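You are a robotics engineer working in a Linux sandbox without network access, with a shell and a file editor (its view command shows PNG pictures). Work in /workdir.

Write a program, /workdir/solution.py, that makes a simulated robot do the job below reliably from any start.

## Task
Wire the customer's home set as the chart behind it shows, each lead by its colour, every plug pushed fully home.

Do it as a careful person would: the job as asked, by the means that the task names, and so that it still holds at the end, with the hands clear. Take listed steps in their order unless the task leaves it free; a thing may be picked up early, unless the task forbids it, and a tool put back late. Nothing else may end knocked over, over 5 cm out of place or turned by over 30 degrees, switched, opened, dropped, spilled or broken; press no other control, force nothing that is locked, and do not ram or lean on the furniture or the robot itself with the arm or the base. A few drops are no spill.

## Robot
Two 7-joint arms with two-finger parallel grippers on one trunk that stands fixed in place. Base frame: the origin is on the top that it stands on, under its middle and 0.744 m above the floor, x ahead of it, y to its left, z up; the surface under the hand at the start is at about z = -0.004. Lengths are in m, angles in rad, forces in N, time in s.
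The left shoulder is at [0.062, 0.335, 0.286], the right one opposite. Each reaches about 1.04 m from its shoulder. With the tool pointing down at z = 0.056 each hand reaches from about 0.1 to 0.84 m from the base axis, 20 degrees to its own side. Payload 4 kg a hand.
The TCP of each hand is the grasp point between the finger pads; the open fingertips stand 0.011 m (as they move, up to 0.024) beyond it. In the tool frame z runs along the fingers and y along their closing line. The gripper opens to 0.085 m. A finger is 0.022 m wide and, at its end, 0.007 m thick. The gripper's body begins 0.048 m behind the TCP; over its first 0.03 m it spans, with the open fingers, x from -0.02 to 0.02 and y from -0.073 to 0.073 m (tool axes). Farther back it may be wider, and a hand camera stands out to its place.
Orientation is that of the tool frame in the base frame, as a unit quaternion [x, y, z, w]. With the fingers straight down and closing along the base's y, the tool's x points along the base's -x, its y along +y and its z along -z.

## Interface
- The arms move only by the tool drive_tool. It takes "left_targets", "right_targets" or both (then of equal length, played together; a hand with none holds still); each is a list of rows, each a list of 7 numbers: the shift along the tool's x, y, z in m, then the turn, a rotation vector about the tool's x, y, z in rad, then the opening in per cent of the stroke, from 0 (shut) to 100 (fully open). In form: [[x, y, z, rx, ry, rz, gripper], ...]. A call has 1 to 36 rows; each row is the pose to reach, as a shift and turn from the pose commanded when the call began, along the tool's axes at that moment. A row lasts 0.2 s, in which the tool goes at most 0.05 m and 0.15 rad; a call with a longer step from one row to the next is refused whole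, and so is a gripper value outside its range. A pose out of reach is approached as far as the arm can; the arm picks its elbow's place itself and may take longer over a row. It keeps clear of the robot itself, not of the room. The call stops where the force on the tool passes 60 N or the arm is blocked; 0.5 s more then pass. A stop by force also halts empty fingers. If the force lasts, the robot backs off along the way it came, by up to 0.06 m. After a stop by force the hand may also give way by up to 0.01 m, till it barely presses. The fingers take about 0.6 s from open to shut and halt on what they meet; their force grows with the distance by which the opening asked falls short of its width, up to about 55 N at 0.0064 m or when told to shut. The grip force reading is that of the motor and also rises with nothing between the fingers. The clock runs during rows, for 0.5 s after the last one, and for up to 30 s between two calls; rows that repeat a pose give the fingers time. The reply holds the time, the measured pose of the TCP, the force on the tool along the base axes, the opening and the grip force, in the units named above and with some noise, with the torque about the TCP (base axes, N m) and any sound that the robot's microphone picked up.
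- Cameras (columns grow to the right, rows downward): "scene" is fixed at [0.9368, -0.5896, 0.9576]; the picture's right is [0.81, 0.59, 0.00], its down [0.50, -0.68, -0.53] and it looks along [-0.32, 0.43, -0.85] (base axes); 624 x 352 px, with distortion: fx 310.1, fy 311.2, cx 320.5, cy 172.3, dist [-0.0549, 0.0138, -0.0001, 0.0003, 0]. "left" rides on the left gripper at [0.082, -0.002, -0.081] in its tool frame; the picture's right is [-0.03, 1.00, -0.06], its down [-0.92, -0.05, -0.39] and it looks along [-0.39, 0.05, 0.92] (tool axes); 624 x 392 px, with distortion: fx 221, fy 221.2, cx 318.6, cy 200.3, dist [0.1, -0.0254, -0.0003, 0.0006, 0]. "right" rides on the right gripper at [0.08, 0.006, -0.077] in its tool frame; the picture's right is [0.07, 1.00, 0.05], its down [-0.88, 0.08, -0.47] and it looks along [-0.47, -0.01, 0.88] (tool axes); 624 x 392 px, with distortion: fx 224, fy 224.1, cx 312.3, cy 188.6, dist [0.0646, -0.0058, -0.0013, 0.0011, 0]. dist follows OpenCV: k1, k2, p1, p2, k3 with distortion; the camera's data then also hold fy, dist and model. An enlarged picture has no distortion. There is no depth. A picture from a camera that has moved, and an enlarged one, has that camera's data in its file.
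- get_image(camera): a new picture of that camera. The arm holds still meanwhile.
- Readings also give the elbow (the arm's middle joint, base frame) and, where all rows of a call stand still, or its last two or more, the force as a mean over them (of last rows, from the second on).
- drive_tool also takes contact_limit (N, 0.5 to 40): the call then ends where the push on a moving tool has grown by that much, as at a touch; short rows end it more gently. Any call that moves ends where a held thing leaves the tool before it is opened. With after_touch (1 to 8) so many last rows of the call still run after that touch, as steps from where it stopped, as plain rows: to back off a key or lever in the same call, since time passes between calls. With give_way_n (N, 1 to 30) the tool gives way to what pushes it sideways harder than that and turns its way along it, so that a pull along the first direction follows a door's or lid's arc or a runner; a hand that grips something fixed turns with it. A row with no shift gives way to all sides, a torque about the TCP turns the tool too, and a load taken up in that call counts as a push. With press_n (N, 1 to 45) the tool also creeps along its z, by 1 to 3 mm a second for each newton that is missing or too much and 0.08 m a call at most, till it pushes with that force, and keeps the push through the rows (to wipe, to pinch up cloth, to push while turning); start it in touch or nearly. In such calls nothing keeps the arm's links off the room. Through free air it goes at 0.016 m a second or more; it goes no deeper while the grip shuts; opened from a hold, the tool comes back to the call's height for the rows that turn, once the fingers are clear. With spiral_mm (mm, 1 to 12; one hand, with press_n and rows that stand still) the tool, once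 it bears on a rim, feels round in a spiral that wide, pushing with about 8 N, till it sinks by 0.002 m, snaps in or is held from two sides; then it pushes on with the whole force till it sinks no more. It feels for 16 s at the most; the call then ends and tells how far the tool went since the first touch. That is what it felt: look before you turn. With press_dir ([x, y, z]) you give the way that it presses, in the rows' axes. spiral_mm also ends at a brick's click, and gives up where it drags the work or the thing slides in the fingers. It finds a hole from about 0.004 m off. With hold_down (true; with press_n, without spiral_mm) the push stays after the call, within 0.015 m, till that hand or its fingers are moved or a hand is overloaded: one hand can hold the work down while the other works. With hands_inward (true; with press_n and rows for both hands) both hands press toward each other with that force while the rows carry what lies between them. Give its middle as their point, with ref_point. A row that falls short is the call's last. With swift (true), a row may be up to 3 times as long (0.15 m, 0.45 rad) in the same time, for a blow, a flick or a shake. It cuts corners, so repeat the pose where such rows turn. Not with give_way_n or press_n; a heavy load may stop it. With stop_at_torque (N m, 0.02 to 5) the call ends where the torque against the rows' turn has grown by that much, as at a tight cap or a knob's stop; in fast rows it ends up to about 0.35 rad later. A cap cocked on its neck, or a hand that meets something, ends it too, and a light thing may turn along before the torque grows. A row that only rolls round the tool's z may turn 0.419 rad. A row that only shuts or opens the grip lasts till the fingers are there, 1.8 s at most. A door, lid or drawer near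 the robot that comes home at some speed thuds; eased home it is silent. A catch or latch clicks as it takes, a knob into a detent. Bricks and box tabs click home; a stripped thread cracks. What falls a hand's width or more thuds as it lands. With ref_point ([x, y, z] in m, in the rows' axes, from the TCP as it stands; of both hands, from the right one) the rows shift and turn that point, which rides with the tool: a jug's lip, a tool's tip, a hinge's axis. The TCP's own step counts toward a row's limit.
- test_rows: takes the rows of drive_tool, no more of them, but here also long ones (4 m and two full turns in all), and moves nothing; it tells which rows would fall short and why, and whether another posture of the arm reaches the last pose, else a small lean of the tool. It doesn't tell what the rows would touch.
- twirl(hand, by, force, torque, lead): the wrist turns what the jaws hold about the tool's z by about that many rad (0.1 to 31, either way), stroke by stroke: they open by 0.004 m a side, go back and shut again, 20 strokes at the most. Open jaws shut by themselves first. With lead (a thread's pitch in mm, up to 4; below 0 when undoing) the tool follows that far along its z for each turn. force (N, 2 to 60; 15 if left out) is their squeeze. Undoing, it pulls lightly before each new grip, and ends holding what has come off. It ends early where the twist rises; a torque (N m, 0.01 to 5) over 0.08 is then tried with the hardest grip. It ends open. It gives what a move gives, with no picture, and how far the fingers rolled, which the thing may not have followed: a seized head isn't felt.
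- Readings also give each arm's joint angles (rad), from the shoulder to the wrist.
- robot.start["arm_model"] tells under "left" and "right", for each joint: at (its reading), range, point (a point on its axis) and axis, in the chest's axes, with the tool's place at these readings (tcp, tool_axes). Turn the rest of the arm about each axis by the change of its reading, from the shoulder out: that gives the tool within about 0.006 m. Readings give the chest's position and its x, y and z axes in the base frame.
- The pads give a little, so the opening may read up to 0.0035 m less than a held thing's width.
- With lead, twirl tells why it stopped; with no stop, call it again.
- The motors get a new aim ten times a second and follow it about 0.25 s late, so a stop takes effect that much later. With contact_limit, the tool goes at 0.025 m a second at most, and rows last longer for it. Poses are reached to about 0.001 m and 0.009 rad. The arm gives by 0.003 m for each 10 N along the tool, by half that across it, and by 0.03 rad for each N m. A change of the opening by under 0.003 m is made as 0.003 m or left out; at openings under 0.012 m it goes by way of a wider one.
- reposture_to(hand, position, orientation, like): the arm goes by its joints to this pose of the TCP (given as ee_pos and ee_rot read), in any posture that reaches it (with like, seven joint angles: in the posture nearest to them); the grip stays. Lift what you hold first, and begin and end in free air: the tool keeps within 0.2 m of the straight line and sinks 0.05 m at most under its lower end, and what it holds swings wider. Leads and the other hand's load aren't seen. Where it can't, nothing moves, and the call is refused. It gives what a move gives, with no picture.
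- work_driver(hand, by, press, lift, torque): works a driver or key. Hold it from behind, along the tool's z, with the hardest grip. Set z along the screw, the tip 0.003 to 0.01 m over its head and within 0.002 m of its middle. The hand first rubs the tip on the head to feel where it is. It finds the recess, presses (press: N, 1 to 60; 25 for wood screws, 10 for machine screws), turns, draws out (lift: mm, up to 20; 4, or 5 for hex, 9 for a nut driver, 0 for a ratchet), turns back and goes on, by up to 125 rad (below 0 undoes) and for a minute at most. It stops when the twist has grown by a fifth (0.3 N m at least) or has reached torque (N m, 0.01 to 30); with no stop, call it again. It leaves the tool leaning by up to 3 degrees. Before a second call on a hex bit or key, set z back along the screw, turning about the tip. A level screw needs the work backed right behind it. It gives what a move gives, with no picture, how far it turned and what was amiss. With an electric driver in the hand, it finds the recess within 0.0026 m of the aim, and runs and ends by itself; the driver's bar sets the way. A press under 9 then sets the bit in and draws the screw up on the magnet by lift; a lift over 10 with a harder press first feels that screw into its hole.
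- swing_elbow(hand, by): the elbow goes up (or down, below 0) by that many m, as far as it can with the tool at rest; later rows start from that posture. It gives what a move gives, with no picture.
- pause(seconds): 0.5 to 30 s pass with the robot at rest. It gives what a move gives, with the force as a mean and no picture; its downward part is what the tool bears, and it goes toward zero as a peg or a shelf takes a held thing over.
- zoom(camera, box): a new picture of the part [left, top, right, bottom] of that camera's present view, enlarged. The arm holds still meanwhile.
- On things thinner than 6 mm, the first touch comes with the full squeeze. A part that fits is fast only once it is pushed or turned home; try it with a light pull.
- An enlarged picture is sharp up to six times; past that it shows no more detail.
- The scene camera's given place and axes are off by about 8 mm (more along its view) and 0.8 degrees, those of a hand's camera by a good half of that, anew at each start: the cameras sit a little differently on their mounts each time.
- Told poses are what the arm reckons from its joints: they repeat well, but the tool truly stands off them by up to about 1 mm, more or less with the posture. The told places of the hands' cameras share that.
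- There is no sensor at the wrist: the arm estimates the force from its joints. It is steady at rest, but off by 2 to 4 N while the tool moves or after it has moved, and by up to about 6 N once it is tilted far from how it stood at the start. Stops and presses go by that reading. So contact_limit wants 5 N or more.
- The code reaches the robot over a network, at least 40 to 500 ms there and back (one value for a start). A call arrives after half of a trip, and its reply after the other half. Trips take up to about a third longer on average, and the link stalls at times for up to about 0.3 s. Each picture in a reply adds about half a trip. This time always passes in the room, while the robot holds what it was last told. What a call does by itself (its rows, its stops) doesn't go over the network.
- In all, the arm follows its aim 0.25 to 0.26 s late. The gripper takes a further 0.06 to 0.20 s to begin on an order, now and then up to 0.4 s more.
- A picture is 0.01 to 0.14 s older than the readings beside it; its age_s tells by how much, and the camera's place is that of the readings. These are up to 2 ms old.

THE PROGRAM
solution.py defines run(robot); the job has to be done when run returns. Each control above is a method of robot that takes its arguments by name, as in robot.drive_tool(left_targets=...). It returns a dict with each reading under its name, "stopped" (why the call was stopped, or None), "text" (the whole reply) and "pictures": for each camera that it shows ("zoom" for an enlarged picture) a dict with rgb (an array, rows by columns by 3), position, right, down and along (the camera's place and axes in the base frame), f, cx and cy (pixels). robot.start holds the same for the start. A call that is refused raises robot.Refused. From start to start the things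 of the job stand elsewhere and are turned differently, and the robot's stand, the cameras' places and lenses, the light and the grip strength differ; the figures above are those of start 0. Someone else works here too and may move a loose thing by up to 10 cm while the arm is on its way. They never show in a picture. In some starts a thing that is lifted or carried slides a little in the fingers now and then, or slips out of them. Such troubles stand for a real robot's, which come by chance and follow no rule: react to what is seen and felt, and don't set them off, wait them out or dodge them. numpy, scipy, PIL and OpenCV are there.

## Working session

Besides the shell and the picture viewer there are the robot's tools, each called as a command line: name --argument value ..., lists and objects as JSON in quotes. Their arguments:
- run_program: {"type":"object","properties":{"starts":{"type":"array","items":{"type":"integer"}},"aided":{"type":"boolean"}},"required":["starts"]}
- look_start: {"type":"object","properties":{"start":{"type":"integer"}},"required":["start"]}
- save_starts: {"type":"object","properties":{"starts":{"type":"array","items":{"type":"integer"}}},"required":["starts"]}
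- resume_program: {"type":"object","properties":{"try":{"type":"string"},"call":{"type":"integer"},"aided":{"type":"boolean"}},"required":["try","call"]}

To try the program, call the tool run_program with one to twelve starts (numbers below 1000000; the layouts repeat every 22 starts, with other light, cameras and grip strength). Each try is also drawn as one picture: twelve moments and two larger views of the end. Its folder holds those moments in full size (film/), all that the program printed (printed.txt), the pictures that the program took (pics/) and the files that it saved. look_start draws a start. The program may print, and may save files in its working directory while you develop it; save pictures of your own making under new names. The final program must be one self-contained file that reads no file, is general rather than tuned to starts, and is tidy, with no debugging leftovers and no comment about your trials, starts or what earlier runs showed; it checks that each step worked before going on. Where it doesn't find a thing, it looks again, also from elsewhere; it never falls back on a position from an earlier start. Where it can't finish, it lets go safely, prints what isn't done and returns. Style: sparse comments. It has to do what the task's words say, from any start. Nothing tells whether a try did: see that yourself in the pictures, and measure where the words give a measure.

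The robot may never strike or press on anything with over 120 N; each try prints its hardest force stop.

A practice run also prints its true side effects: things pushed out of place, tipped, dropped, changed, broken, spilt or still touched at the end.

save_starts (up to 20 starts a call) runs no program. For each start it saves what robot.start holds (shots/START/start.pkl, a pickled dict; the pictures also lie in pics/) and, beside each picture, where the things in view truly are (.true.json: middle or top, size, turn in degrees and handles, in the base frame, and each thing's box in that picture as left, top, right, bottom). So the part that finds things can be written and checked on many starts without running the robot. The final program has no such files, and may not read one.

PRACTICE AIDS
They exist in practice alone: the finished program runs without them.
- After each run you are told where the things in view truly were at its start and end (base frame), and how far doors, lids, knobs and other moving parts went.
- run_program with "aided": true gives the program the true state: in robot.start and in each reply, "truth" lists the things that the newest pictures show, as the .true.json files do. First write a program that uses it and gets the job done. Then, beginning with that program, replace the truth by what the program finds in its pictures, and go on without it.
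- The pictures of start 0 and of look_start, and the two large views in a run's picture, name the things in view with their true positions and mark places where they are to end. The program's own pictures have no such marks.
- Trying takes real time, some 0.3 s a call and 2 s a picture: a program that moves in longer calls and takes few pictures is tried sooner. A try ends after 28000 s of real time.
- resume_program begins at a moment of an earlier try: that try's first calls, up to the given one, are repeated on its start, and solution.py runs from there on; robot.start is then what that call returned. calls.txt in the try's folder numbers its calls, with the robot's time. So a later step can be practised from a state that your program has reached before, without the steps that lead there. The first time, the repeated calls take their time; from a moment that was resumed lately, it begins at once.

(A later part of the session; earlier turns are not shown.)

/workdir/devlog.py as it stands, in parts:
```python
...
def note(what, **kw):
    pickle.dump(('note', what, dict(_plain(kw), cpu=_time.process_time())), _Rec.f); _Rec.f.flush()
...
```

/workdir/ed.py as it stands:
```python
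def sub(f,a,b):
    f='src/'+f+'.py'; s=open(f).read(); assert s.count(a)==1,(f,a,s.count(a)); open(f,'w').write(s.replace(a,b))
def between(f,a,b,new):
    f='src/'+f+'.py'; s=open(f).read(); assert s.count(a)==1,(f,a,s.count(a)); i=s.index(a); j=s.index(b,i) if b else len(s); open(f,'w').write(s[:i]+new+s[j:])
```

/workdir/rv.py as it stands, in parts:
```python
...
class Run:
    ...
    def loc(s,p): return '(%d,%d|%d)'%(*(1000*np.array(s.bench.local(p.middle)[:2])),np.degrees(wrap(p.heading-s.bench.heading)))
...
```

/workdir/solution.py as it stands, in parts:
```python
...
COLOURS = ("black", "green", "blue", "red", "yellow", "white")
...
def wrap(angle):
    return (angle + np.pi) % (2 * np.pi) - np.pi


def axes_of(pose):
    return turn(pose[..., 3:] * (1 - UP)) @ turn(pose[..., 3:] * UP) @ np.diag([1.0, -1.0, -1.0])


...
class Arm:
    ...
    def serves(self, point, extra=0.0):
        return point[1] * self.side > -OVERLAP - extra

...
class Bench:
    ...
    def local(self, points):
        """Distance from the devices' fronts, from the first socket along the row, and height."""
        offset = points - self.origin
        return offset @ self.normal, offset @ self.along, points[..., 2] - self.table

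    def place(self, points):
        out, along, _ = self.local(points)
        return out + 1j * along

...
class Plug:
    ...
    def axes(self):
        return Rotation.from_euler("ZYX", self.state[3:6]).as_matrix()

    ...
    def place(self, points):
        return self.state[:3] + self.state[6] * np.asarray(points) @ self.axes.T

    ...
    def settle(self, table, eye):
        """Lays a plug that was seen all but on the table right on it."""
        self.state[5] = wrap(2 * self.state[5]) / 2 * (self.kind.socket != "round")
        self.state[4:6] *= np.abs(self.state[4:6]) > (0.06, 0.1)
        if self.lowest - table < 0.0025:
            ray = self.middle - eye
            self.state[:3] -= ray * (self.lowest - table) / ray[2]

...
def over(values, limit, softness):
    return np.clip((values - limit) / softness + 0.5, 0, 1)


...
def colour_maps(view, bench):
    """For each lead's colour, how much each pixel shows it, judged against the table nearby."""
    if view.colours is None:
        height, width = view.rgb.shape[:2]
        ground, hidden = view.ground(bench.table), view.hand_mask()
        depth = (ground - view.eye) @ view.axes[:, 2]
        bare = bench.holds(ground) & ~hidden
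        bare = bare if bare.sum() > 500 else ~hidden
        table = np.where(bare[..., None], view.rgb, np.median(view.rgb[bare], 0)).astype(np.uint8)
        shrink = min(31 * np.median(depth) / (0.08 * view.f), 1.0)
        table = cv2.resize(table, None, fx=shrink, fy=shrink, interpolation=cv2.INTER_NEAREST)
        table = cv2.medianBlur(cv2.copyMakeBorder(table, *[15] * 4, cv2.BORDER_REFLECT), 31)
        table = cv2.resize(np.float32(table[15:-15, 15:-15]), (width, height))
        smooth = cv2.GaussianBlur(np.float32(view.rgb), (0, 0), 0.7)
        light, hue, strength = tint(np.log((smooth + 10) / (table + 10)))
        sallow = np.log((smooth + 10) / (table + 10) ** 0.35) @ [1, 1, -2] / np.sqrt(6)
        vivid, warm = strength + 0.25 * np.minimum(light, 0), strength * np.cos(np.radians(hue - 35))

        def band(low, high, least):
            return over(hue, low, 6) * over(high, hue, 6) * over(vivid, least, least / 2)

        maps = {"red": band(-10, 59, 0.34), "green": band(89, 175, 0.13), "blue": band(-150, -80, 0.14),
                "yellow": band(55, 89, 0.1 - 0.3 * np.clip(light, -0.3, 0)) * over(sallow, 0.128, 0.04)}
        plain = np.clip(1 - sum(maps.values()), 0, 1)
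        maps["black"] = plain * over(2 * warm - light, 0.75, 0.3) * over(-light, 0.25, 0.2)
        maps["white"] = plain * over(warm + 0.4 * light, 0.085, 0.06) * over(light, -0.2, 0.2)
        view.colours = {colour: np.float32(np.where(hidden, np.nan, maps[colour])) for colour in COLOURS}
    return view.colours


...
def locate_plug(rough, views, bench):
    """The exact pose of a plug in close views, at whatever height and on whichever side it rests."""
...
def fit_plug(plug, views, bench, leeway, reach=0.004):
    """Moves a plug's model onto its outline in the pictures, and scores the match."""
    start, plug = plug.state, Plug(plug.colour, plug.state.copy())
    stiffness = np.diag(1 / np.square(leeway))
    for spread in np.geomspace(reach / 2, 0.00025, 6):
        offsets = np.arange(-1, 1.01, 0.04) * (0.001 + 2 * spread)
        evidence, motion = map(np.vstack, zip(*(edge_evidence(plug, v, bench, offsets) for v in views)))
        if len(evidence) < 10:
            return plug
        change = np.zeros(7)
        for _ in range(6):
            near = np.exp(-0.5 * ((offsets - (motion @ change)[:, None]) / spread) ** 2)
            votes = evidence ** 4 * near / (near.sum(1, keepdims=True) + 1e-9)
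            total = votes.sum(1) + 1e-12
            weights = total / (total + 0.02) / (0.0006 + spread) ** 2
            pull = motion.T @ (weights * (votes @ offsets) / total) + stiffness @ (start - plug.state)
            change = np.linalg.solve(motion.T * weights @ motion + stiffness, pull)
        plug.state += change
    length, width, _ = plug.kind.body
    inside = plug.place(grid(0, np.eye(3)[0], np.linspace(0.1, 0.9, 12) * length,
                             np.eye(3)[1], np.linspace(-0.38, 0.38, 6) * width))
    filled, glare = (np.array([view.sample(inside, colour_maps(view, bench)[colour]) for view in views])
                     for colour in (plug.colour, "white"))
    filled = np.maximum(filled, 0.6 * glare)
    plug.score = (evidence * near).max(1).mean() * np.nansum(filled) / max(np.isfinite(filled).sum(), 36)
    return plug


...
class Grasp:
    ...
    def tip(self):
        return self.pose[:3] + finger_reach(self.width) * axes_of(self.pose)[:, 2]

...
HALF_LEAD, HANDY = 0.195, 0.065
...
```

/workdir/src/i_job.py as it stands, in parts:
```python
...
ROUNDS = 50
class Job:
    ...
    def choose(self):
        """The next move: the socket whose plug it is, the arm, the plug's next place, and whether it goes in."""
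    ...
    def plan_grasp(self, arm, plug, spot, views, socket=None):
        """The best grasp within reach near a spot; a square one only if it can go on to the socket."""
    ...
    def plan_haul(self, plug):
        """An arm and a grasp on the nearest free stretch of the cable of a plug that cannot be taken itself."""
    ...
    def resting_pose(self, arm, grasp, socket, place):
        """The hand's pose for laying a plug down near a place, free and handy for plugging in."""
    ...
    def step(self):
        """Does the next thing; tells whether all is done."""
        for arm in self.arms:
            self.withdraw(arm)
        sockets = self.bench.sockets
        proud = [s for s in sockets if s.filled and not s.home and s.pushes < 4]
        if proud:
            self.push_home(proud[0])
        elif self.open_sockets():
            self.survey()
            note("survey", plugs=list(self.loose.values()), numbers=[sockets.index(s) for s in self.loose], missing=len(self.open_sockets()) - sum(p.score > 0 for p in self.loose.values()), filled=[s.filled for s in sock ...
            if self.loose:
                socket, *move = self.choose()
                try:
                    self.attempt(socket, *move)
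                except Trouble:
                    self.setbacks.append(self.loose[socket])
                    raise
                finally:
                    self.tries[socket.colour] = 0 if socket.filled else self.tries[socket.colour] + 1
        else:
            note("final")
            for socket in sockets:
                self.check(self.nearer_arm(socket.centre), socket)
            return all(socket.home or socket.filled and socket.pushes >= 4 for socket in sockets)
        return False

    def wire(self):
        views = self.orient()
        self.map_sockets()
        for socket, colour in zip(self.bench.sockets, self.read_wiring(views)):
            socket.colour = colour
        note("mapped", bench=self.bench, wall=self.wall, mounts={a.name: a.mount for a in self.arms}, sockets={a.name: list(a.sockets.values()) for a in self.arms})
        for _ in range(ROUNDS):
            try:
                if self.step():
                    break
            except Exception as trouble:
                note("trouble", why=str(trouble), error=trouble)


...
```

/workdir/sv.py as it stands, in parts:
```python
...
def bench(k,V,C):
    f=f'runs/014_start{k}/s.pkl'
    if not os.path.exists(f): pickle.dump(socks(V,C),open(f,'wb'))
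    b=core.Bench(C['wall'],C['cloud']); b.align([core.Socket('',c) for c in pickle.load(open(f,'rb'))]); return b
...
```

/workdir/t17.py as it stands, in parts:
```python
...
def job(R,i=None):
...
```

```bash
cd /workdir && python - <<'E'
from ed import *
sub('f_plug','''        view.colours = {colour: np.float32(np.where(hidden, np.nan, maps[colour])) for colour in COLOURS}''','''        maps["glare"] = plain * over(light, 0.08, 0.06)
        view.colours = {colour: np.float32(np.where(hidden, np.nan, shown)) for colour, shown in maps.items()}''')
sub('f_plug','for colour in (plug.colour, "white"))','for colour in (plug.colour, "glare"))')
sub('i_job','''        for _ in range(ROUNDS):
''','''        self.plug_all()

    def plug_all(self):
        for _ in range(ROUNDS):
''')
E
cat > mkresume.py <<'E'
# mkresume.py RUN ATTEMPT ROUNDS -> solution.py that goes on from that attempt's survey; prints the call to resume at
from rv import *
import pickle,base64,os,lg
R=Run(sys.argv[1]); a=R.att[int(sys.argv[2])]; raw=[r for n,kw,r in R.L if n=='note' and kw=='mapped'][0]; st=dict(R.L[0][2]); st.pop('truth',None)
st['pictures']={k:dict(p,rgb=p['rgb'].shape) for k,p in st['pictures'].items()}
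blob=base64.b64encode(pickle.dumps((raw,st,a['survey']['filled'],a['survey'].get('covers'))))
open('dev_resume.py','w').write('''
import base64
def _obj(v):
    if isinstance(v,list): return [_obj(x) for x in v]
    if isinstance(v,dict):
        d={k:_obj(x) for k,x in v.items() if k!='__c'}
        if '__c' not in v: return d
        c=globals()[v['__c']]; o=c.__new__(c); o.__dict__.update(d); return o
    return v
def _wire(self):
    raw,st,filled,covers=pickle.loads(base64.b64decode(%r)); m=_obj(raw); self.bench,self.wall=m['bench'],m['wall']
    for p in st['pictures'].values(): p['rgb']=np.zeros(p['rgb'],np.uint8)
    if covers is not None: self.covers=covers
    for s,f in zip(self.bench.sockets,filled): s.filled=s.home=f
    for a in self.arms:
        a.robot.start=st; a.wall=self.wall; a.mount=m['mounts'][a.name]; a.sockets=dict(zip([s for s in self.bench.sockets if a.serves(s.centre)],m['sockets'][a.name]))
    note('mapped',**{k:m[k] for k in('bench','wall','mounts','sockets')}); self.plug_all()
Job.wire=_wire; ROUNDS=%s
'''%(blob,sys.argv[3]))
os.system('./build.sh devlog.py dev_resume.py'); print('resume',sys.argv[1],'at',a['n']-1)
E
sed -i 's/filled=\[s.filled for s in sockets\])/filled=[s.filled for s in sockets], covers=self.covers)/' src/i_job.py; ./build.sh devlog.py
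cat > t39.py <<'E'
# offline grasp + resting pose for logged attempts
from t17 import *
for x in sys.argv[1:]:
    n,k,I=x.split(':'); R=Run(n+'_start'+k); b=R.bench
    for i in map(int,I.split(',')):
        a=R.att[i]; j=job(R,i); core.BEAM=5; j.choose(); s=b.sockets[a['attempt']['socket']]; arm=j.arms[a['attempt']['arm']=='right']; V=a['views'][:3]
        t=time.time(); p=locate_plug(a['attempt']['plug'],V,b); p.settle(b.table,V[0].eye); j.close_views=lambda *x:a['views'][3:6] if 'haul' in a and len(a['views'])>5 else V; txt=''
        try: g=j.plan_grasp(arm,p,p.tail,V,s)
        except Trouble as e: g=None
        if g is None or g.cost>4:
            try: arm,g=j.plan_haul(p)
            except Trouble as e: txt=str(e)
            txt+=' HAUL%d %s'%(1000*j.notes['haul']['distance'],np.round(1000*b.place(j.notes['haul']['spot'])))
        if g is None: print(k,i,txt); continue
        pose=None if g.square else j.resting_pose(arm,g,s,HANDY+1j*b.local(s.centre)[1]); A=axes_of(g.pose)
        print(k,i,p.colour[:3],R.loc(p),'s%.2f'%p.score,'SQ' if g.square else R.loc(j.notes['goal']['goal'])+str(np.round(pose[3:],2)),'c%.1f w%d o%d'%(g.cost,g.width*1000,g.opening*1000),'x%d z%.1f'%(1000*(g.tip-p.state[:3])@p.axes[:,0],1000*(g.tip[2]-b.table)),'t%.2f/%.2f ask%.1f'%(A[2,0],A[2,1],wrap(g.pose[5]-p.heading)),txt,'%.0fs'%(time.time()-t))
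E
python t39.py 019:24:0 019:42:3,21 019:43:0,22 019:29:0 019:37:0,2,21,33,38 019:32:21,24,39 019:31:18 019:25:19,27 019:28:19 019:22:7
```

```text
24 0 gre (227,145|7) s0.81 (184,175|130)[ 0.   -0.22 -0.06] c4.4 w3 o22 x-8 z8.0 t0.52/-0.00 ask-0.1  HAUL804 (169+233j) 5s
42 3 gre (212,213|-64) s0.71 (179,162|-108)[ 0.02 -0.4   0.56] c2.3 w4 o10 x189 z6.1 t0.52/0.00 ask1.1  HAUL1019 (186+8j) 5s
42 21 gre (51,91|0) s0.60 SQ c0.1 w14 o20 x16 z5.2 t0.15/0.00 ask0.0  2s
43 0 gre (211,116|77) s0.76 (149,167|136)[-0.02 -0.1   0.18] c3.8 w4 o10 x101 z2.7 t0.21/0.00 ask-1.0  HAUL417 (143+252j) 6s
43 22 gre (60,176|-39) s0.49 (67,3|-3)[-0.02 -0.1  -0.07] c3.6 w3 o34 x46 z13.7 t0.08/-0.00 ask0.2  3s
29 0 bla (208,44|108) s0.50 (130,137|140)[-0.01 -0.1  -2.1 ] c3.7 w3 o22 x18 z5.2 t0.43/-0.00 ask-2.5  HAUL582 (136+18j) 3s
37 0 red (174,479|-74) s0.90 (149,460|-100)[-0.06 -0.39  1.15] c4.7 w3 o22 x198 z6.1 t0.52/-0.00 ask1.4  HAUL200 (188+290j) 5s
37 2 red (8,446|-88) s0.98 (54,410|-56)[-0.04 -0.22  0.71] c5.0 w3 o22 x148 z3.1 t-0.10/-0.00 ask1.0  HAUL67 (22+358j) 6s
37 21 bla (28,-10|48) s0.60 (70,-27|0)[-0.06 -0.39  0.21] c4.2 w4 o10 x87 z5.2 t0.43/0.00 ask-0.5  HAUL32 (66+29j) 3sTraceback (most recent call last):
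  File "/workdir/t39.py", line 15, in <module>
    pose=None if g.square else j.resting_pose(arm,g,s,HANDY+1j*b.local(s.centre)[1]); A=axes_of(g.pose)
                               ~~~~~~~~~~~~~~^^^^^^^^^^^^^^^^^^^^^^^^^^^^^^^^^^^^^^^
  File "/workdir/core.py", line 1662, in resting_pose
    raise OutOfReach("there is no better place for it")
core.OutOfReach: there is no better place for it
```

```bash
cd /workdir && ls && wc -l src/*.py
```

```text
av.py
ba0.py
ba1.py
build.sh
cam.py
core.py
cv.py
dev_collect.py
dev_push.py
dev_touch.py
devlog.py
ed.py
fake.py
lg.py
lib0.py
log.pkl
mkresume.py
mont.py
ov.py
pics
reach.py
runs
rv.py
shots
solution.py
src
start0
survey0.py
sv.py
t1.py
t10.py
t11.py
t12.py
t13.py
t14.py
t15.py
t16.py
t17.py
t18.py
t19.py
t2.py
t20.py
t21.py
t22.py
t23.py
t24.py
t25.py
t26.py
t27.py
t28.py
t29.py
t3.py
t30.py
t31.py
t32.py
t33.py
t34.py
t35.py
t36.py
t37.py
t38.py
t39.py
t4.py
t5.py
t6.py
t7.py
t8.py
t9.py
v
  113 src/a_base.py
  134 src/b_view.py
  225 src/c_arm.py
   84 src/d_wall.py
  128 src/e_socket.py
  301 src/f_plug.py
  219 src/g_grasp.py
  114 src/h_plan.py
  578 src/i_job.py
 1896 total
```

```bash
cd /workdir && cat src/i_job.py
```

```text
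# The job

LOOKOUTS = ((0.44, 0, 0.49, 0, 0.25), (0.4, 0.03, 0.48, -0.7, 0.2), (0.48, 0.05, 0.47, -1.35, 0.15),
            (0.58, 0.02, 0.45, -1.0, 0.25), (0.57, 0, 0.45, 0, 0.2), (0.58, -0.02, 0.45, 1.0, 0.25),
            (0.5, -0.04, 0.47, 1.4, 0.15))
HOVER, LEAD_IN, CATCH = 0.062, 0.018, 0.0043
ROUNDS = 50


class Job:
    def __init__(self, robot):
        self.readings = dict(robot.start)
        self.arms = [Arm(robot, name, self.readings) for name in ("left", "right")]
        self.wall = self.bench = self.floor = self.agenda = None
        self.loose, self.setbacks, self.phantoms = {}, [], []
        self.covers, self.handled = np.zeros((len(COLOURS),) * 2, bool), np.zeros(len(COLOURS))
        self.tries = dict.fromkeys(COLOURS, 0)
        self.chance = np.random.default_rng(0)

    # Getting about

    def rest_pose(self, arm, out=0.2, z=0.3):
        along = (0.42 * arm.side - self.wall.point(out, 0, 0)[1]) / self.wall.along[1]
        return hand_pose(self.wall.point(out, along, z), 0, 0.3)

    def route(self, arm, pose):
        """Takes the empty hand to a pose: straight if it can, else high over the devices."""
        bench, opening = self.bench, max(arm.opening, float(arm.read("grip_width")))
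        if bench.clears(steps([arm.pose, pose], 0.3), opening).all():
            with contextlib.suppress(OutOfReach):
                return arm.travel(pose)
        ends = [bench.local(end[:3]) for end in (arm.pose, pose)]
        arm.travel(*(hand_pose(bench.point(min(out, 0.03), along, 0.23), 0, 0.25) for out, along, _ in ends), pose)

    def rest(self, arm):
        if np.linalg.norm(arm.pose - self.rest_pose(arm)) > 0.05:
            self.route(arm, self.rest_pose(arm))

    def go(self, arm, pose):
        self.rest(self.arms[arm is self.arms[0]])
        self.route(arm, pose)

    def nearer_arm(self, point):
        return self.arms[int(point[1] < 0)]

    def vantage(self, arm, point, spread=(np.zeros(3),)):
        """Poses near a point, as far out and as upright as the arm easily manages."""
        arm.opening = 0.085
        for back, tilt in itertools.product(np.arange(0, 0.2, 0.015), (0.1, 0.2, 0.3, 0.42)):
            poses = [hand_pose(point - back * self.wall.normal + shift, self.wall.heading, tilt) for shift in spread]
            if arm.slack(poses).min() > 0.004 and self.bench.clears(poses, arm.opening).all():
                return poses
        raise OutOfReach(f"the {arm.name} arm cannot look there")

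    def ease_up(self, arm, pose):
        """Raises the hand gently, shedding a lead that has caught on a finger."""
        for shake in (0.02, -0.04, 0.05, -0.06):
            with contextlib.suppress(Trouble):
                return arm.travel(pose, pace=0.5, contact_limit=7)
            if not self.readings["stopped"]:
                return
            note("caught", force=arm.read("force"))
            across = level(arm.pose[5] + np.pi / 2)
            aside = np.copysign(shake, arm.read("force") @ across if shake > 0 else -arm.read("force") @ across)
            slack = shifted(arm.pose, aside / 2 * across - 0.2 * self.bench.local(arm.pose[:3])[2] * UP)
            if self.bench.clears([slack], arm.opening)[0]:
                with contextlib.suppress(Trouble):
                    arm.travel(slack, pace=0.3, contact_limit=7)
        raise Trouble(f"the {arm.name} hand is caught")

    def let_go(self, arm):
        if arm.opening == 0:
            arm.grip(max(float(arm.read("grip_width")) + 0.007, 0.012))
        height = self.bench.local(arm.pose[:3])[2]
        if height < 0.08:
            across = axes_of(arm.pose)[:, 1]
            self.ease_up(arm, shifted(arm.pose, (0.095 - height) * unit(UP - across[2] * across)))

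    def withdraw(self, arm):
        self.let_go(arm)
        _, along, height = self.bench.local(arm.pose[:3])
        if height < 0.2:
            self.ease_up(arm, *self.vantage(arm, self.bench.point(0.08, max(along, -0.05), 0.22)))

    # Finding things

    def orient(self):
        """Looks about from above the partition to calibrate the cameras and find the set."""
        arms, lanes, views = self.arms, (0.15, -0.37), ([], [])
        move_both(arms, [hand_pose([*a.pose[:2], max(0.425, a.pose[2])], a.pose[5]) for a in arms])
        move_both(arms, [hand_pose([*a.pose[:2], 0.5], a.pose[5], tilt, 0.0) for a, tilt in zip(arms, (0.35, 0.21))])
        for arm, lane in zip(arms, lanes):
            pose = hand_pose([0.44, lane, 0.49], 0, 0.25)
            arm.reposture(pose, arm.postures(pose[None])[0][0, 7])
        for sway in (0, -0.05, 0.05):
            for x, y, z, heading, tilt in LOOKOUTS:
                move_both(arms, [hand_pose([x, lane + y + sway, z], heading, tilt, 0.0) for lane in lanes])
                for arm, seen in zip(arms, views):
                    seen.append(arm.look())
            with contextlib.suppress(Trouble):
                (arms[0].mount, left), (arms[1].mount, right) = map(calibrate, views)
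                cloud = np.vstack([left, right])
                self.wall = arms[0].wall = arms[1].wall = Wall(cloud, views[0] + views[1])
                self.bench = Bench(self.wall, cloud)
                break
        else:
            raise Trouble("the set and its chart were not found")
        move_both(arms, [hand_pose([0.52, 0.42 * arm.side, 0.5], 0, 0.25) for arm in arms])
        for arm in arms:
            arm.travel(self.rest_pose(arm, 0.13, 0.47), self.rest_pose(arm))
        return views[0] + views[1]

    def map_sockets(self):
        bench, sightings = self.bench, {arm: [] for arm in self.arms}
        for offset, height in ((0, 0.115), (0.028, 0.1), (0.014, 0.13)):
            for arm in self.arms:
                for along in np.arange(-0.04 - offset, bench.length + 0.09 + 3 * offset, 0.056)[::-arm.side]:
                    face = bench.point(0, along, SOCKET_HEIGHT)
                    if arm.serves(face, 0.05):
                        with contextlib.suppress(OutOfReach):
                            self.go(arm, *self.vantage(arm, bench.point(0.085, along, height)))
                            view = arm.look(face, 0.24)
                            sightings[arm] += [(view, *blob) for blob in socket_blobs(view, face, bench.heading)]
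            sockets = locate_sockets(sum(sightings.values(), []), bench)
            if sorted(s.shape for s in sockets) == sorted(2 * [kind.socket for kind in KINDS.values()]):
                break
        else:
            raise Trouble(f"found {len(sockets)} sockets, which do not match the leads")
        bench.align(sockets)
        for arm, socket in itertools.product(self.arms, sockets):
            if arm.serves(socket.centre):
                places = [on_level(view.eye, place, socket.centre[2]) for view, _, place in sightings[arm]]
                places = [place for place in places if np.linalg.norm(place - socket.centre) < 0.004]
                arm.sockets[socket] = np.median(places or [socket.centre], 0)

    def read_wiring(self, views):
        bench = self.bench
        for heading in (1.2, -1.2, 0):
            with contextlib.suppress(Trouble):
                return read_chart(views, self.wall, bench.sockets)
            for along in np.linspace(0, bench.length, 6):
                pose = hand_pose(bench.point(-0.04, along, 0.36), heading, 0.2, 0.0)
                self.go(self.nearer_arm(pose), pose)
                views.append(self.nearer_arm(pose).look())
        return read_chart(views, self.wall, bench.sockets)

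    def open_sockets(self, colour=None):
        return [s for s in self.bench.sockets if not s.filled and colour in (None, s.colour)]

    def doubt(self, plug, records=None):
        """How often something has gone wrong with a plug in this place."""
        return sum(other.colour == plug.colour and np.linalg.norm(other.middle - plug.middle) < 0.02
                   for other in (self.setbacks if records is None else records))

    def cable_end(self, plug):
        """A stand-in, if there is one, for the unseen plug at the other end of this plug's cable."""
        run = sorted((spot for spot in self.floor.cable(plug) if 0.15 < spot[2] < 0.5), key=lambda spot: -spot[2])
        for end, heading, _ in run[:1]:
            onward = sum(point - end for point, *_ in run if np.linalg.norm(point - end) < 0.03)
            heading += np.pi * (onward @ level(heading) < 0)
            yield self.bench.lying(plug.colour, end - 0.015 * level(heading), heading)

    def survey(self):
        """Finds a loose plug for each open socket; a lead's left end belongs in its left socket."""
        bench, views = self.bench, []
        out, aside = self.chance.uniform((0.06, -0.04), (0.11, 0.04))
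        first = min(self.arms, key=lambda arm: arm.pose[2])
        for along in aside + np.linspace(0.02, bench.length, 4)[::-first.side]:
            arm = self.nearer_arm(bench.point(out, along))
            self.go(arm, *self.vantage(arm, bench.point(out, along, 0.24)))
            views.append(arm.look(bench.point(0.14, along), 0.5))
        self.floor, self.loose = Floor(bench, views), {}
        colours = [colour for colour in COLOURS if self.open_sockets(colour)]
        plugs = distinct([plug for view in views for colour in colours for plug in find_plugs(view, bench, colour)])
        for plug in plugs:
            plug.score -= 0.12 * self.doubt(plug, self.phantoms) + 0.12 * (bench.local(plug.middle)[0] < 0.006)
        for colour in colours:
            sockets = self.open_sockets(colour)
            ends = [plug for plug in distinct(plugs) if plug.colour == colour][:len(sockets)]
            known = ends + [plug for plug in bench.plugged() if plug.colour == colour]
            if len(known) == 1:
                ends += self.cable_end(known[0])
            left = sum(level(plug.heading + np.pi / 2) for plug in ends) + 0.5 * bench.along
            self.loose.update(zip(sockets, sorted(ends, key=lambda plug: plug.place([0.1, 0, 0]) @ left)))
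        self.floor.prune([*self.loose.values(), *bench.plugged()])
        seen, touching = self.floor.layering()
        known = seen | self.covers & ~seen.T
        self.covers = touching & (known | (self.handled[:, None] > self.handled) & ~known.T)

    def close_views(self, arm, spot):
        """Looks at a spot on the table from three sides."""
        bench, views = self.bench, []
        out, along, _ = bench.local(spot + self.chance.uniform(-0.012, 0.012, 3))
        spread = [-0.045 * bench.along, 0.045 * bench.along, 0.04 * bench.normal]
        for pose in self.vantage(arm, bench.point(max(out - 0.08, 0.01), max(along, -0.05), 0.11), spread):
            self.go(arm, pose)
            views.append(arm.look(spot, 0.2))
        return views

    def seat(self, arm, socket, gap=0.0):
        """The plug as it sits `gap` short of home, by this arm's own sight of the socket."""
        centre = arm.sockets[socket] + gap * self.bench.normal
        return Plug(socket.colour, np.r_[centre, self.bench.heading, 0, 0, np.median(self.bench.sizes)])

    def check(self, arm, socket):
        """Looks whether a socket holds its plug, and how far short of home."""
        seat = self.seat(arm, socket)
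        self.go(arm, *self.vantage(arm, seat.place([0.045, self.chance.uniform(-0.01, 0.01), 0.08])))
        view = arm.look(seat.middle, 0.12)
        seen = max((fit_plug(self.seat(arm, socket, gap), [view], self.bench, GUIDED, 0.002) for gap in (0, CATCH)),
                   key=lambda plug: plug.score)
        socket.gap, aside, _ = (seen.state[:3] - seat.state[:3]) @ seat.axes
        socket.filled = seen.score > LEAST_SCORE and abs(aside) < 0.002
        socket.home = socket.home and socket.filled and socket.gap < 0.0022
        note("seated", score=seen.score, off=np.r_[socket.gap, aside], plug=seen, socket=self.bench.sockets.index(socket))

    # Planning

    def can_insert(self, arm, grasps, socket):
        if socket not in arm.sockets:
            return np.zeros(len(grasps), bool)
        before, home = ([g.hand_for(self.seat(arm, socket, gap)) for g in grasps] for gap in (LEAD_IN, 0))
        return (arm.slack(before) > 0) & self.bench.clears(home)

    def handiness(self, arm, plugs, socket):
        """How well an arm gets at these plugs: under 1 not at all, over 4 to plug them straight in."""
        def poses(tilt, askew=False):
            bearings = [np.arctan2(*(p.middle - arm.shoulder)[1::-1]) if askew else p.heading for p in plugs]
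            return [hand_pose(p.place([0.02, 0, 0.02]) - 0.02 * tilt * level(bearing), bearing, tilt)
                    for p, bearing in zip(plugs, bearings)]

        trials = [poses(0), poses(0.13), poses(0.25), poses(0.5), poses(0.55, True)]
        slack = np.array([arm.slack(trial) for trial in trials])
        direct = ((slack[:3] > 0) & [self.bench.clears(trial, 0.022) for trial in trials[:3]]).any(0)
        direct &= [abs(plug.heading) < WIDEST_TURN and socket in arm.sockets for plug in plugs]
        worth = (slack[2:] > 0).sum(0) + 4.2 * direct + slack[1].clip(-0.1)
        return np.where([arm.serves(plug.middle) for plug in plugs], worth, -9)

    def choose(self):
        """The next move: the socket whose plug it is, the arm, the plug's next place, and whether it goes in."""
        sockets = self.bench.sockets
        handiness = {socket: np.array([self.handiness(arm, [plug], socket)[0] for arm in self.arms])
                     for socket, plug in self.loose.items()}

        def reluctance(number, place, plugging):
            plug = self.loose[sockets[number]]
            there = self.bench.lying(plug.colour, self.bench.point(place.real, place.imag), self.bench.heading)
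            return (0.1 * (self.doubt(plug) + self.tries[plug.colour])
                    + self.floor.crowding([plug, there]) @ [3, 0 if plugging else 10])

        ready = [socket for socket in self.loose if handiness[socket].max() > 4]
        self.agenda = Agenda(self.bench, self.floor, self.covers, self.loose, ready)
        number, place, plugging = self.agenda.first_move(reluctance)
        socket = sockets[number]
        serves = np.array([arm.serves(self.bench.point(place.real, place.imag)) for arm in self.arms])
        worth = handiness[socket] + 5 * serves * (handiness[socket] > 1.5)
        worth += self.chance.uniform(0, 2 * self.doubt(self.loose[socket]), 2)
        return socket, self.arms[np.argmax(worth)], place, plugging

    def plan_grasp(self, arm, plug, spot, views, socket=None):
        """The best grasp within reach near a spot; a square one only if it can go on to the socket."""
        others = [other for other in [*self.loose.values(), *self.bench.plugged()]
                  if np.linalg.norm(other.middle - plug.middle) > (0.01 if other.score else 0.03)]
        relief = Relief(self.bench, spot, plug, views, others)
        note("inspected", plug=plug, others=others, table=self.bench.table, spot=spot)
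        doubt = self.doubt(plug) + self.tries[plug.colour] // 4
< truncated lines 267-304 >
...e.imag) - 0.09, max(along, place.imag) + 0.1, 0.012)
        spots = grid(bench.point(0, 0), bench.normal, np.arange(0.04, 0.17, 0.015), bench.along, lanes).reshape(-1, 3)
        rolls = (-0.85, 0.85) if plug.on_side and grasp.width > 2 * CABLE else (0,)
        poses, goals, costs = [], [], []
        for share, tilt, roll in itertools.product((0, 0.5, 0.9), (0.1, 0.22, 0.4), rolls):
            heading = np.clip(grasp.pose[5] + share * wrap(bench.heading - plug.heading), -WIDEST_TURN, WIDEST_TURN)
            axes = turn(roll * level(heading)) @ axes_of(hand_pose(np.zeros(3), heading, tilt, bench.heading))
            held = replace(grasp, pose=pose_of(np.zeros(3), axes))
            laid = grasp.plug_at(held.pose)
            lowest = min(max(laid.lowest, held.tip[2] - 0.012), (hand_points(round(grasp.width + 0.008, 3)) @ axes[2]).min())
            for spot in spots:
                if hauling:
                    behind = (plug.middle + 0.25 * (spot - tip) - spot) * (1 - UP)
                    dragged = spot + unit(behind) * min(np.linalg.norm(behind), trail)
                    goals.append(bench.lying(plug.colour, dragged, np.arctan2(-behind[1], -behind[0])))
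                    pull = np.linalg.norm((plug.middle - spot)[:2]) - trail
                    cost = 30 * max(np.linalg.norm(spot - tip) - 0.09, 0) + 40 * max(0.05 - pull, 0)
                else:
                    goals.append(bench.lying(plug.colour, spot + laid.middle - held.tip, laid.heading))
                    cost = 0.3 * abs(laid.state[4]) + 0.3 * abs(np.sin(laid.state[5]))
                    cost += over(0.025, np.linalg.norm(goals[-1].middle - plug.middle), 0.02)
                taut = abs(bench.place(spot) - agenda.now.places[0, agenda.mates[number]]) + trail - 0.33
                poses.append(shifted(held.pose, spot - held.tip * (1 - UP) + (0.001 - lowest) * UP))
                costs.append(cost + 30 * max(taut, 0) + 0.8 * (1 - np.cos(goals[-1].heading - bench.heading)))
        poses, places = np.array(poses), bench.place(np.array([goal.middle for goal in goals]))
        costs += 10 * self.floor.crowding(goals) + 40 * np.maximum(0.05 + 0.035 * any(rolls) - places.real, 0)
        costs += 10 * np.abs((places - place).real) + (4 if hauling else 12) * np.abs((places - place).imag)
        astray = np.delete(agenda.between(agenda.now.places, place, places), number, 1).sum(1)
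        harm = agenda.harm(agenda.now, number, places, np.zeros(len(places), bool))
        costs += 0.3 * harm if hauling else harm + astray
        costs += self.chance.uniform(0, 0.1 * self.tries[plug.colour], len(costs))
        costs += 9 * ~bench.holds(np.array([goal.middle for goal in goals]))
        for batch in np.array_split(np.argsort(costs), len(costs) // 250 + 1):
            batch = batch[arm.serves(poses[batch].T) & bench.clears(poses[batch], grasp.opening)
                          & (arm.slack(poses[batch]) > 0.001)]
            if len(batch):
                handiness = np.max([self.handiness(a, [goals[i] for i in batch], socket) for a in self.arms], 0)
                best = batch[np.argmin(costs[batch] - 0.3 * handiness)]
                note("goal", goal=goals[best])
                return poses[best]
        raise OutOfReach("there is no better place for it")

    # Handling

    def take(self, arm, grasp, onward, push=None):
        """Closes the fingers on a plug, once a last look shows it still in its place."""
        plug = grasp.plug
        arm.opening = grasp.opening + 0.02
        self.go(arm, shifted(grasp.pose, HOVER * UP))
        arm.get_ready(grasp.pose, onward, push=push)
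        view = arm.look(plug.middle, 0.13)
        again = fit_plug(plug, [view], self.bench, LYING, 0.002)
        shift = np.linalg.norm((again.middle - plug.middle)[:2])
        note("hover", score=again.score, shift=(again.middle - plug.middle) @ plug.axes)
        if (np.linalg.norm(grasp.tip - plug.middle) < 0.045 and view.hand_mask()[plug.mask(view)].mean() < 0.4
                and (again.score < 0.35 * plug.score or again.score > 0.6 and shift > 0.003)):
            raise Trouble("it has moved")
        arm.opening = grasp.opening
        if not arm.move(shifted(grasp.pose, 0.018 * UP), pace=0.3, contact_limit=7):
            arm.move(grasp.pose, pace=0.06, contact_limit=6)
        if self.readings["stopped"]:
            note("touch", short=arm.pose[2] - grasp.pose[2])
            if arm.pose[2] - grasp.pose[2] > 0.004:
                raise Trouble("the fingers met something")
        width = arm.grip(0)
        note("grip", width=width, wanted=grasp.width, off=arm.pose - grasp.pose)
        if grasp.width > 0.012 and abs(width - plug.kind.body[2]) < 0.0007:
            plug.state[5], grasp.square = np.pi / 2, False
        elif not 0.0008 < width < grasp.width + 0.0032 or grasp.square and abs(width + 0.0002 - grasp.width) > 0.0013:
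            raise Trouble(f"the fingers closed to {width:.4f} m")
        if grasp.square:
            across = axes_of(arm.pose)[:, 1]
            plug.state[3], plug.state[5] = np.arctan2(across[0], -across[1]), -across[2]
            plug.state[:3] += across * (across @ (arm.pose[:3] - plug.state[:3]))
            if plug.kind.socket != "round":
                self.bench.rescale((width + 0.0002) / grasp.width)
        grasp.pose, grasp.width = arm.pose, width

    def aloft(self, grasp, pose):
        """The pose above this one at which the plug is over the others and clear of the devices."""
        out = self.bench.local(grasp.plug_at(pose).state[:3])[0]
        back = np.clip(LEAD_IN - out, 0, LEAD_IN) * self.bench.normal
        return shifted(pose, back + (0.08 - self.bench.local(pose[:3])[2]) * UP)

    def carry(self, arm, grasp, goal):
        """Takes the held plug to a goal, sliding it out first from beneath plugs that are in."""
        bench, plug = self.bench, grasp.plug
        start = grasp.pose
        if any(np.linalg.norm((other.middle - plug.middle)[:2]) < 0.05 for other in bench.plugged()):
            back = np.clip(0.055 - bench.local(plug.state[:3])[0], 0, 0.035)
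            with contextlib.suppress(Trouble):
                arm.travel(shifted(start, back * bench.normal + 0.008 * UP), pace=0.2, contact_limit=8)
            start = arm.pose
        for last in (False, True):
            try:
                if bench.local(arm.pose[:3])[2] < 0.07:
                    arm.travel(self.aloft(grasp, arm.pose), pace=0.3, contact_limit=12)
                arm.travel(self.aloft(grasp, goal), pace=0.5, contact_limit=12)
                break
            except Trouble:
                note("snag")
                if last or arm.read("grip_width") < grasp.width / 2:
                    with contextlib.suppress(Trouble):
                        arm.travel(np.r_[start[:2], arm.pose[2], start[3:]], pace=0.5, contact_limit=12)
                    raise
        if arm.read("grip_width") < min(grasp.width, 0.012) / 2:
            raise Trouble("it slipped from the fingers")
        arm.get_ready(goal)
        arm.move(goal, pace=0.12, contact_limit=8)

    def put_down(self, arm, grasp):
        out, _, height = self.bench.local(grasp.plug_at(arm.pose).state[:3])
        down = shifted(arm.pose, (0.007 - height) * UP)
        for pose in (shifted(down, max(least - out, 0) * self.bench.normal) for least in (0.04, LEAD_IN)):
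            if arm.follow(arm.joints[None], pose)[1][0] > ARM_MARGIN:
                arm.move(pose, pace=0.12, contact_limit=7)
                break

    def press(self, arm, grasp, socket):
        """Pushes the held plug harder and harder until it snaps in; tells whether it entered."""
        normal, aim = self.bench.normal, grasp.hand_for(self.seat(arm, socket, CATCH))
        outside = grasp.plug.kind.nose[0] - 0.0022
        phase = np.linspace(0, 2 * np.pi, 17)[:, None]
        rocking = np.c_[np.zeros((17, 3)), 0.012 * np.sin(2 * phase) * self.bench.along + 0.012 * np.sin(phase) * UP]

        def push(force, rock=False):
            nonlocal aim
            held = grasp.plug_at(arm.pose)
            held.state[3:6] = self.bench.heading, 0, 0
            wanted = grasp.hand_for(held) - arm.give(force * normal)
            path = steps([arm.pose, arm.pose + wanted - aim], 0.06)
            roomy = over(arm.room(arm.joints[None])[0], 1.5 * ARM_MARGIN, ARM_MARGIN)
            stopped = arm.drive(path + (list(path[-1] + roomy * rocking) if rock else 2 * path[-1:]))
            aim = arm.pose if stopped else wanted
            gap = (grasp.plug_at(arm.pose).state[:3] - arm.sockets[socket]) @ normal
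            note("push", gap=gap, force=arm.read("force") @ normal, snapped=arm.snapped, asked=force)
            return gap

        arm.snapped = False
        if arm.move(aim, pace=0.05):
            aim = arm.pose
        for force in (10, 16, 22, 28, 36, 46):
            gap = push(force, rock=force > 30)
            if arm.snapped or gap < -0.0015 or force > 10 and gap > outside:
                break
        if arm.snapped:
            push(np.clip(force, 16, 28))
        push(0)
        socket.home = arm.snapped
        return arm.snapped or gap < outside

    def insert(self, arm, grasp, socket):
        if self.readings["stopped"] or abs(arm.read("grip_width") - grasp.width) > 0.001:
            raise Trouble("it did not get to the socket")
        arm.look(grasp.plug_at(arm.pose).place([0.006, 0, 0]), 0.1)  # dev
        note("before", plug=grasp.plug_at(arm.pose), socket=arm.sockets[socket])
        for rise in (0, 0.0012, -0.0012, 0.0024, -0.0024):
            trial = replace(grasp, pose=shifted(grasp.pose, rise * UP))
            arm.move(trial.hand_for(self.seat(arm, socket, LEAD_IN - 0.003)), pace=0.1)
            if self.press(arm, trial, socket):
                return
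        raise Trouble("it does not enter the socket")

    def attempt(self, socket, arm, place, plugging):
        """Plugs a plug in, or lays it where that can be done later."""
        plug, grasp = self.loose[socket], None
        note("attempt", arm=arm.name, plug=plug, socket=self.bench.sockets.index(socket), free=plugging, place=place, plan=self.agenda.plan)
        if self.doubt(plug) % 3 < 2:
            views = self.close_views(arm, plug.place([0.03, 0, 0]))
            seen = locate_plug(plug, views, self.bench)
            note("fitted", plug=seen)
            if seen.score > LEAST_SCORE:
                plug = seen
                plug.settle(self.bench.table, np.mean([view.eye for view in views], 0))
                with contextlib.suppress(OutOfReach):
                    grasp = self.plan_grasp(arm, plug, plug.tail, views, socket if plugging else None)
            elif plug.score:
                self.phantoms.append(plug)
                raise Trouble("it is not where it seemed to be")
        if grasp is None or grasp.cost > 4 and not self.doubt(plug):
            arm, grasp = self.plan_haul(plug)
        note("grasp", grasp=grasp)
        self.take(arm, grasp, self.aloft(grasp, grasp.pose))
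        self.handled[COLOURS.index(plug.colour)] = self.readings["clock"]
        try:
            self.carry(arm, grasp, grasp.hand_for(self.seat(arm, socket, LEAD_IN)) if grasp.square
                       else self.resting_pose(arm, grasp, socket, place))
            if grasp.square:
                self.insert(arm, grasp, socket)
                socket.filled = True
        except Trouble:
            self.put_down(arm, grasp)
            raise
        finally:
            self.let_go(arm)
            if grasp.square:
                self.check(arm, socket)

    def push_home(self, socket):
        """Takes a plug that stands proud of its socket in a deep grip and pushes it again."""
        arm = self.nearer_arm(socket.centre)
        note("again", socket=self.bench.sockets.index(socket))
        socket.pushes += 1
        plug = self.seat(arm, socket, socket.gap)
        grasps = []
        for tilt, behind in itertools.product((0.08, 0.15, 0.21, 0.26), (0.018, 0.022)):
            pose = hand_pose(plug.place([behind - 0.016 * tilt, 0, 0.016]), plug.heading, tilt)
            grasps.append(Grasp(pose, plug, plug.kind.body[1], plug.kind.body[1] + 0.006, True))
        grasp = grasps[np.argmax(self.can_insert(arm, grasps, socket))]
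        try:
            self.take(arm, grasp, grasp.hand_for(self.seat(arm, socket)), push=self.bench.normal)
            self.press(arm, grasp, socket)
        finally:
            self.let_go(arm)
            self.check(arm, socket)
        socket.home |= socket.filled and socket.gap < 0.0015

    def step(self):
        """Does the next thing; tells whether all is done."""
        for arm in self.arms:
            self.withdraw(arm)
        sockets = self.bench.sockets
        proud = [s for s in sockets if s.filled and not s.home and s.pushes < 4]
        if proud:
            self.push_home(proud[0])
        elif self.open_sockets():
            self.survey()
            note("survey", plugs=list(self.loose.values()), numbers=[sockets.index(s) for s in self.loose], missing=len(self.open_sockets()) - sum(p.score > 0 for p in self.loose.values()), filled=[s.filled for s in sockets], covers=self.covers)
            if self.loose:
                socket, *move = self.choose()
                try:
                    self.attempt(socket, *move)
                except Trouble:
                    self.setbacks.append(self.loose[socket])
                    raise
                finally:
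                    self.tries[socket.colour] = 0 if socket.filled else self.tries[socket.colour] + 1
        else:
            note("final")
            for socket in sockets:
                self.check(self.nearer_arm(socket.centre), socket)
            return all(socket.home or socket.filled and socket.pushes >= 4 for socket in sockets)
        return False

    def wire(self):
        views = self.orient()
        self.map_sockets()
        for socket, colour in zip(self.bench.sockets, self.read_wiring(views)):
            socket.colour = colour
        note("mapped", bench=self.bench, wall=self.wall, mounts={a.name: a.mount for a in self.arms}, sockets={a.name: list(a.sockets.values()) for a in self.arms})
        self.plug_all()

    def plug_all(self):
        for _ in range(ROUNDS):
            try:
                if self.step():
                    break
            except Exception as trouble:
                note("trouble", why=str(trouble), error=trouble)


def run(robot):
    job = Job(robot)
    try:
        job.wire()
    except Trouble as trouble:
        print(f"The set is not wired: {trouble}.")
    if job.bench:
        for arm in job.arms:
            with contextlib.suppress(Trouble, robot.Refused):
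                job.withdraw(arm)
                job.rest(arm)
        for number, socket in enumerate(job.bench.sockets, 1):
            if not socket.home:
                print(f"Not done: the {socket.colour} plug is not home in socket {number}.")
```

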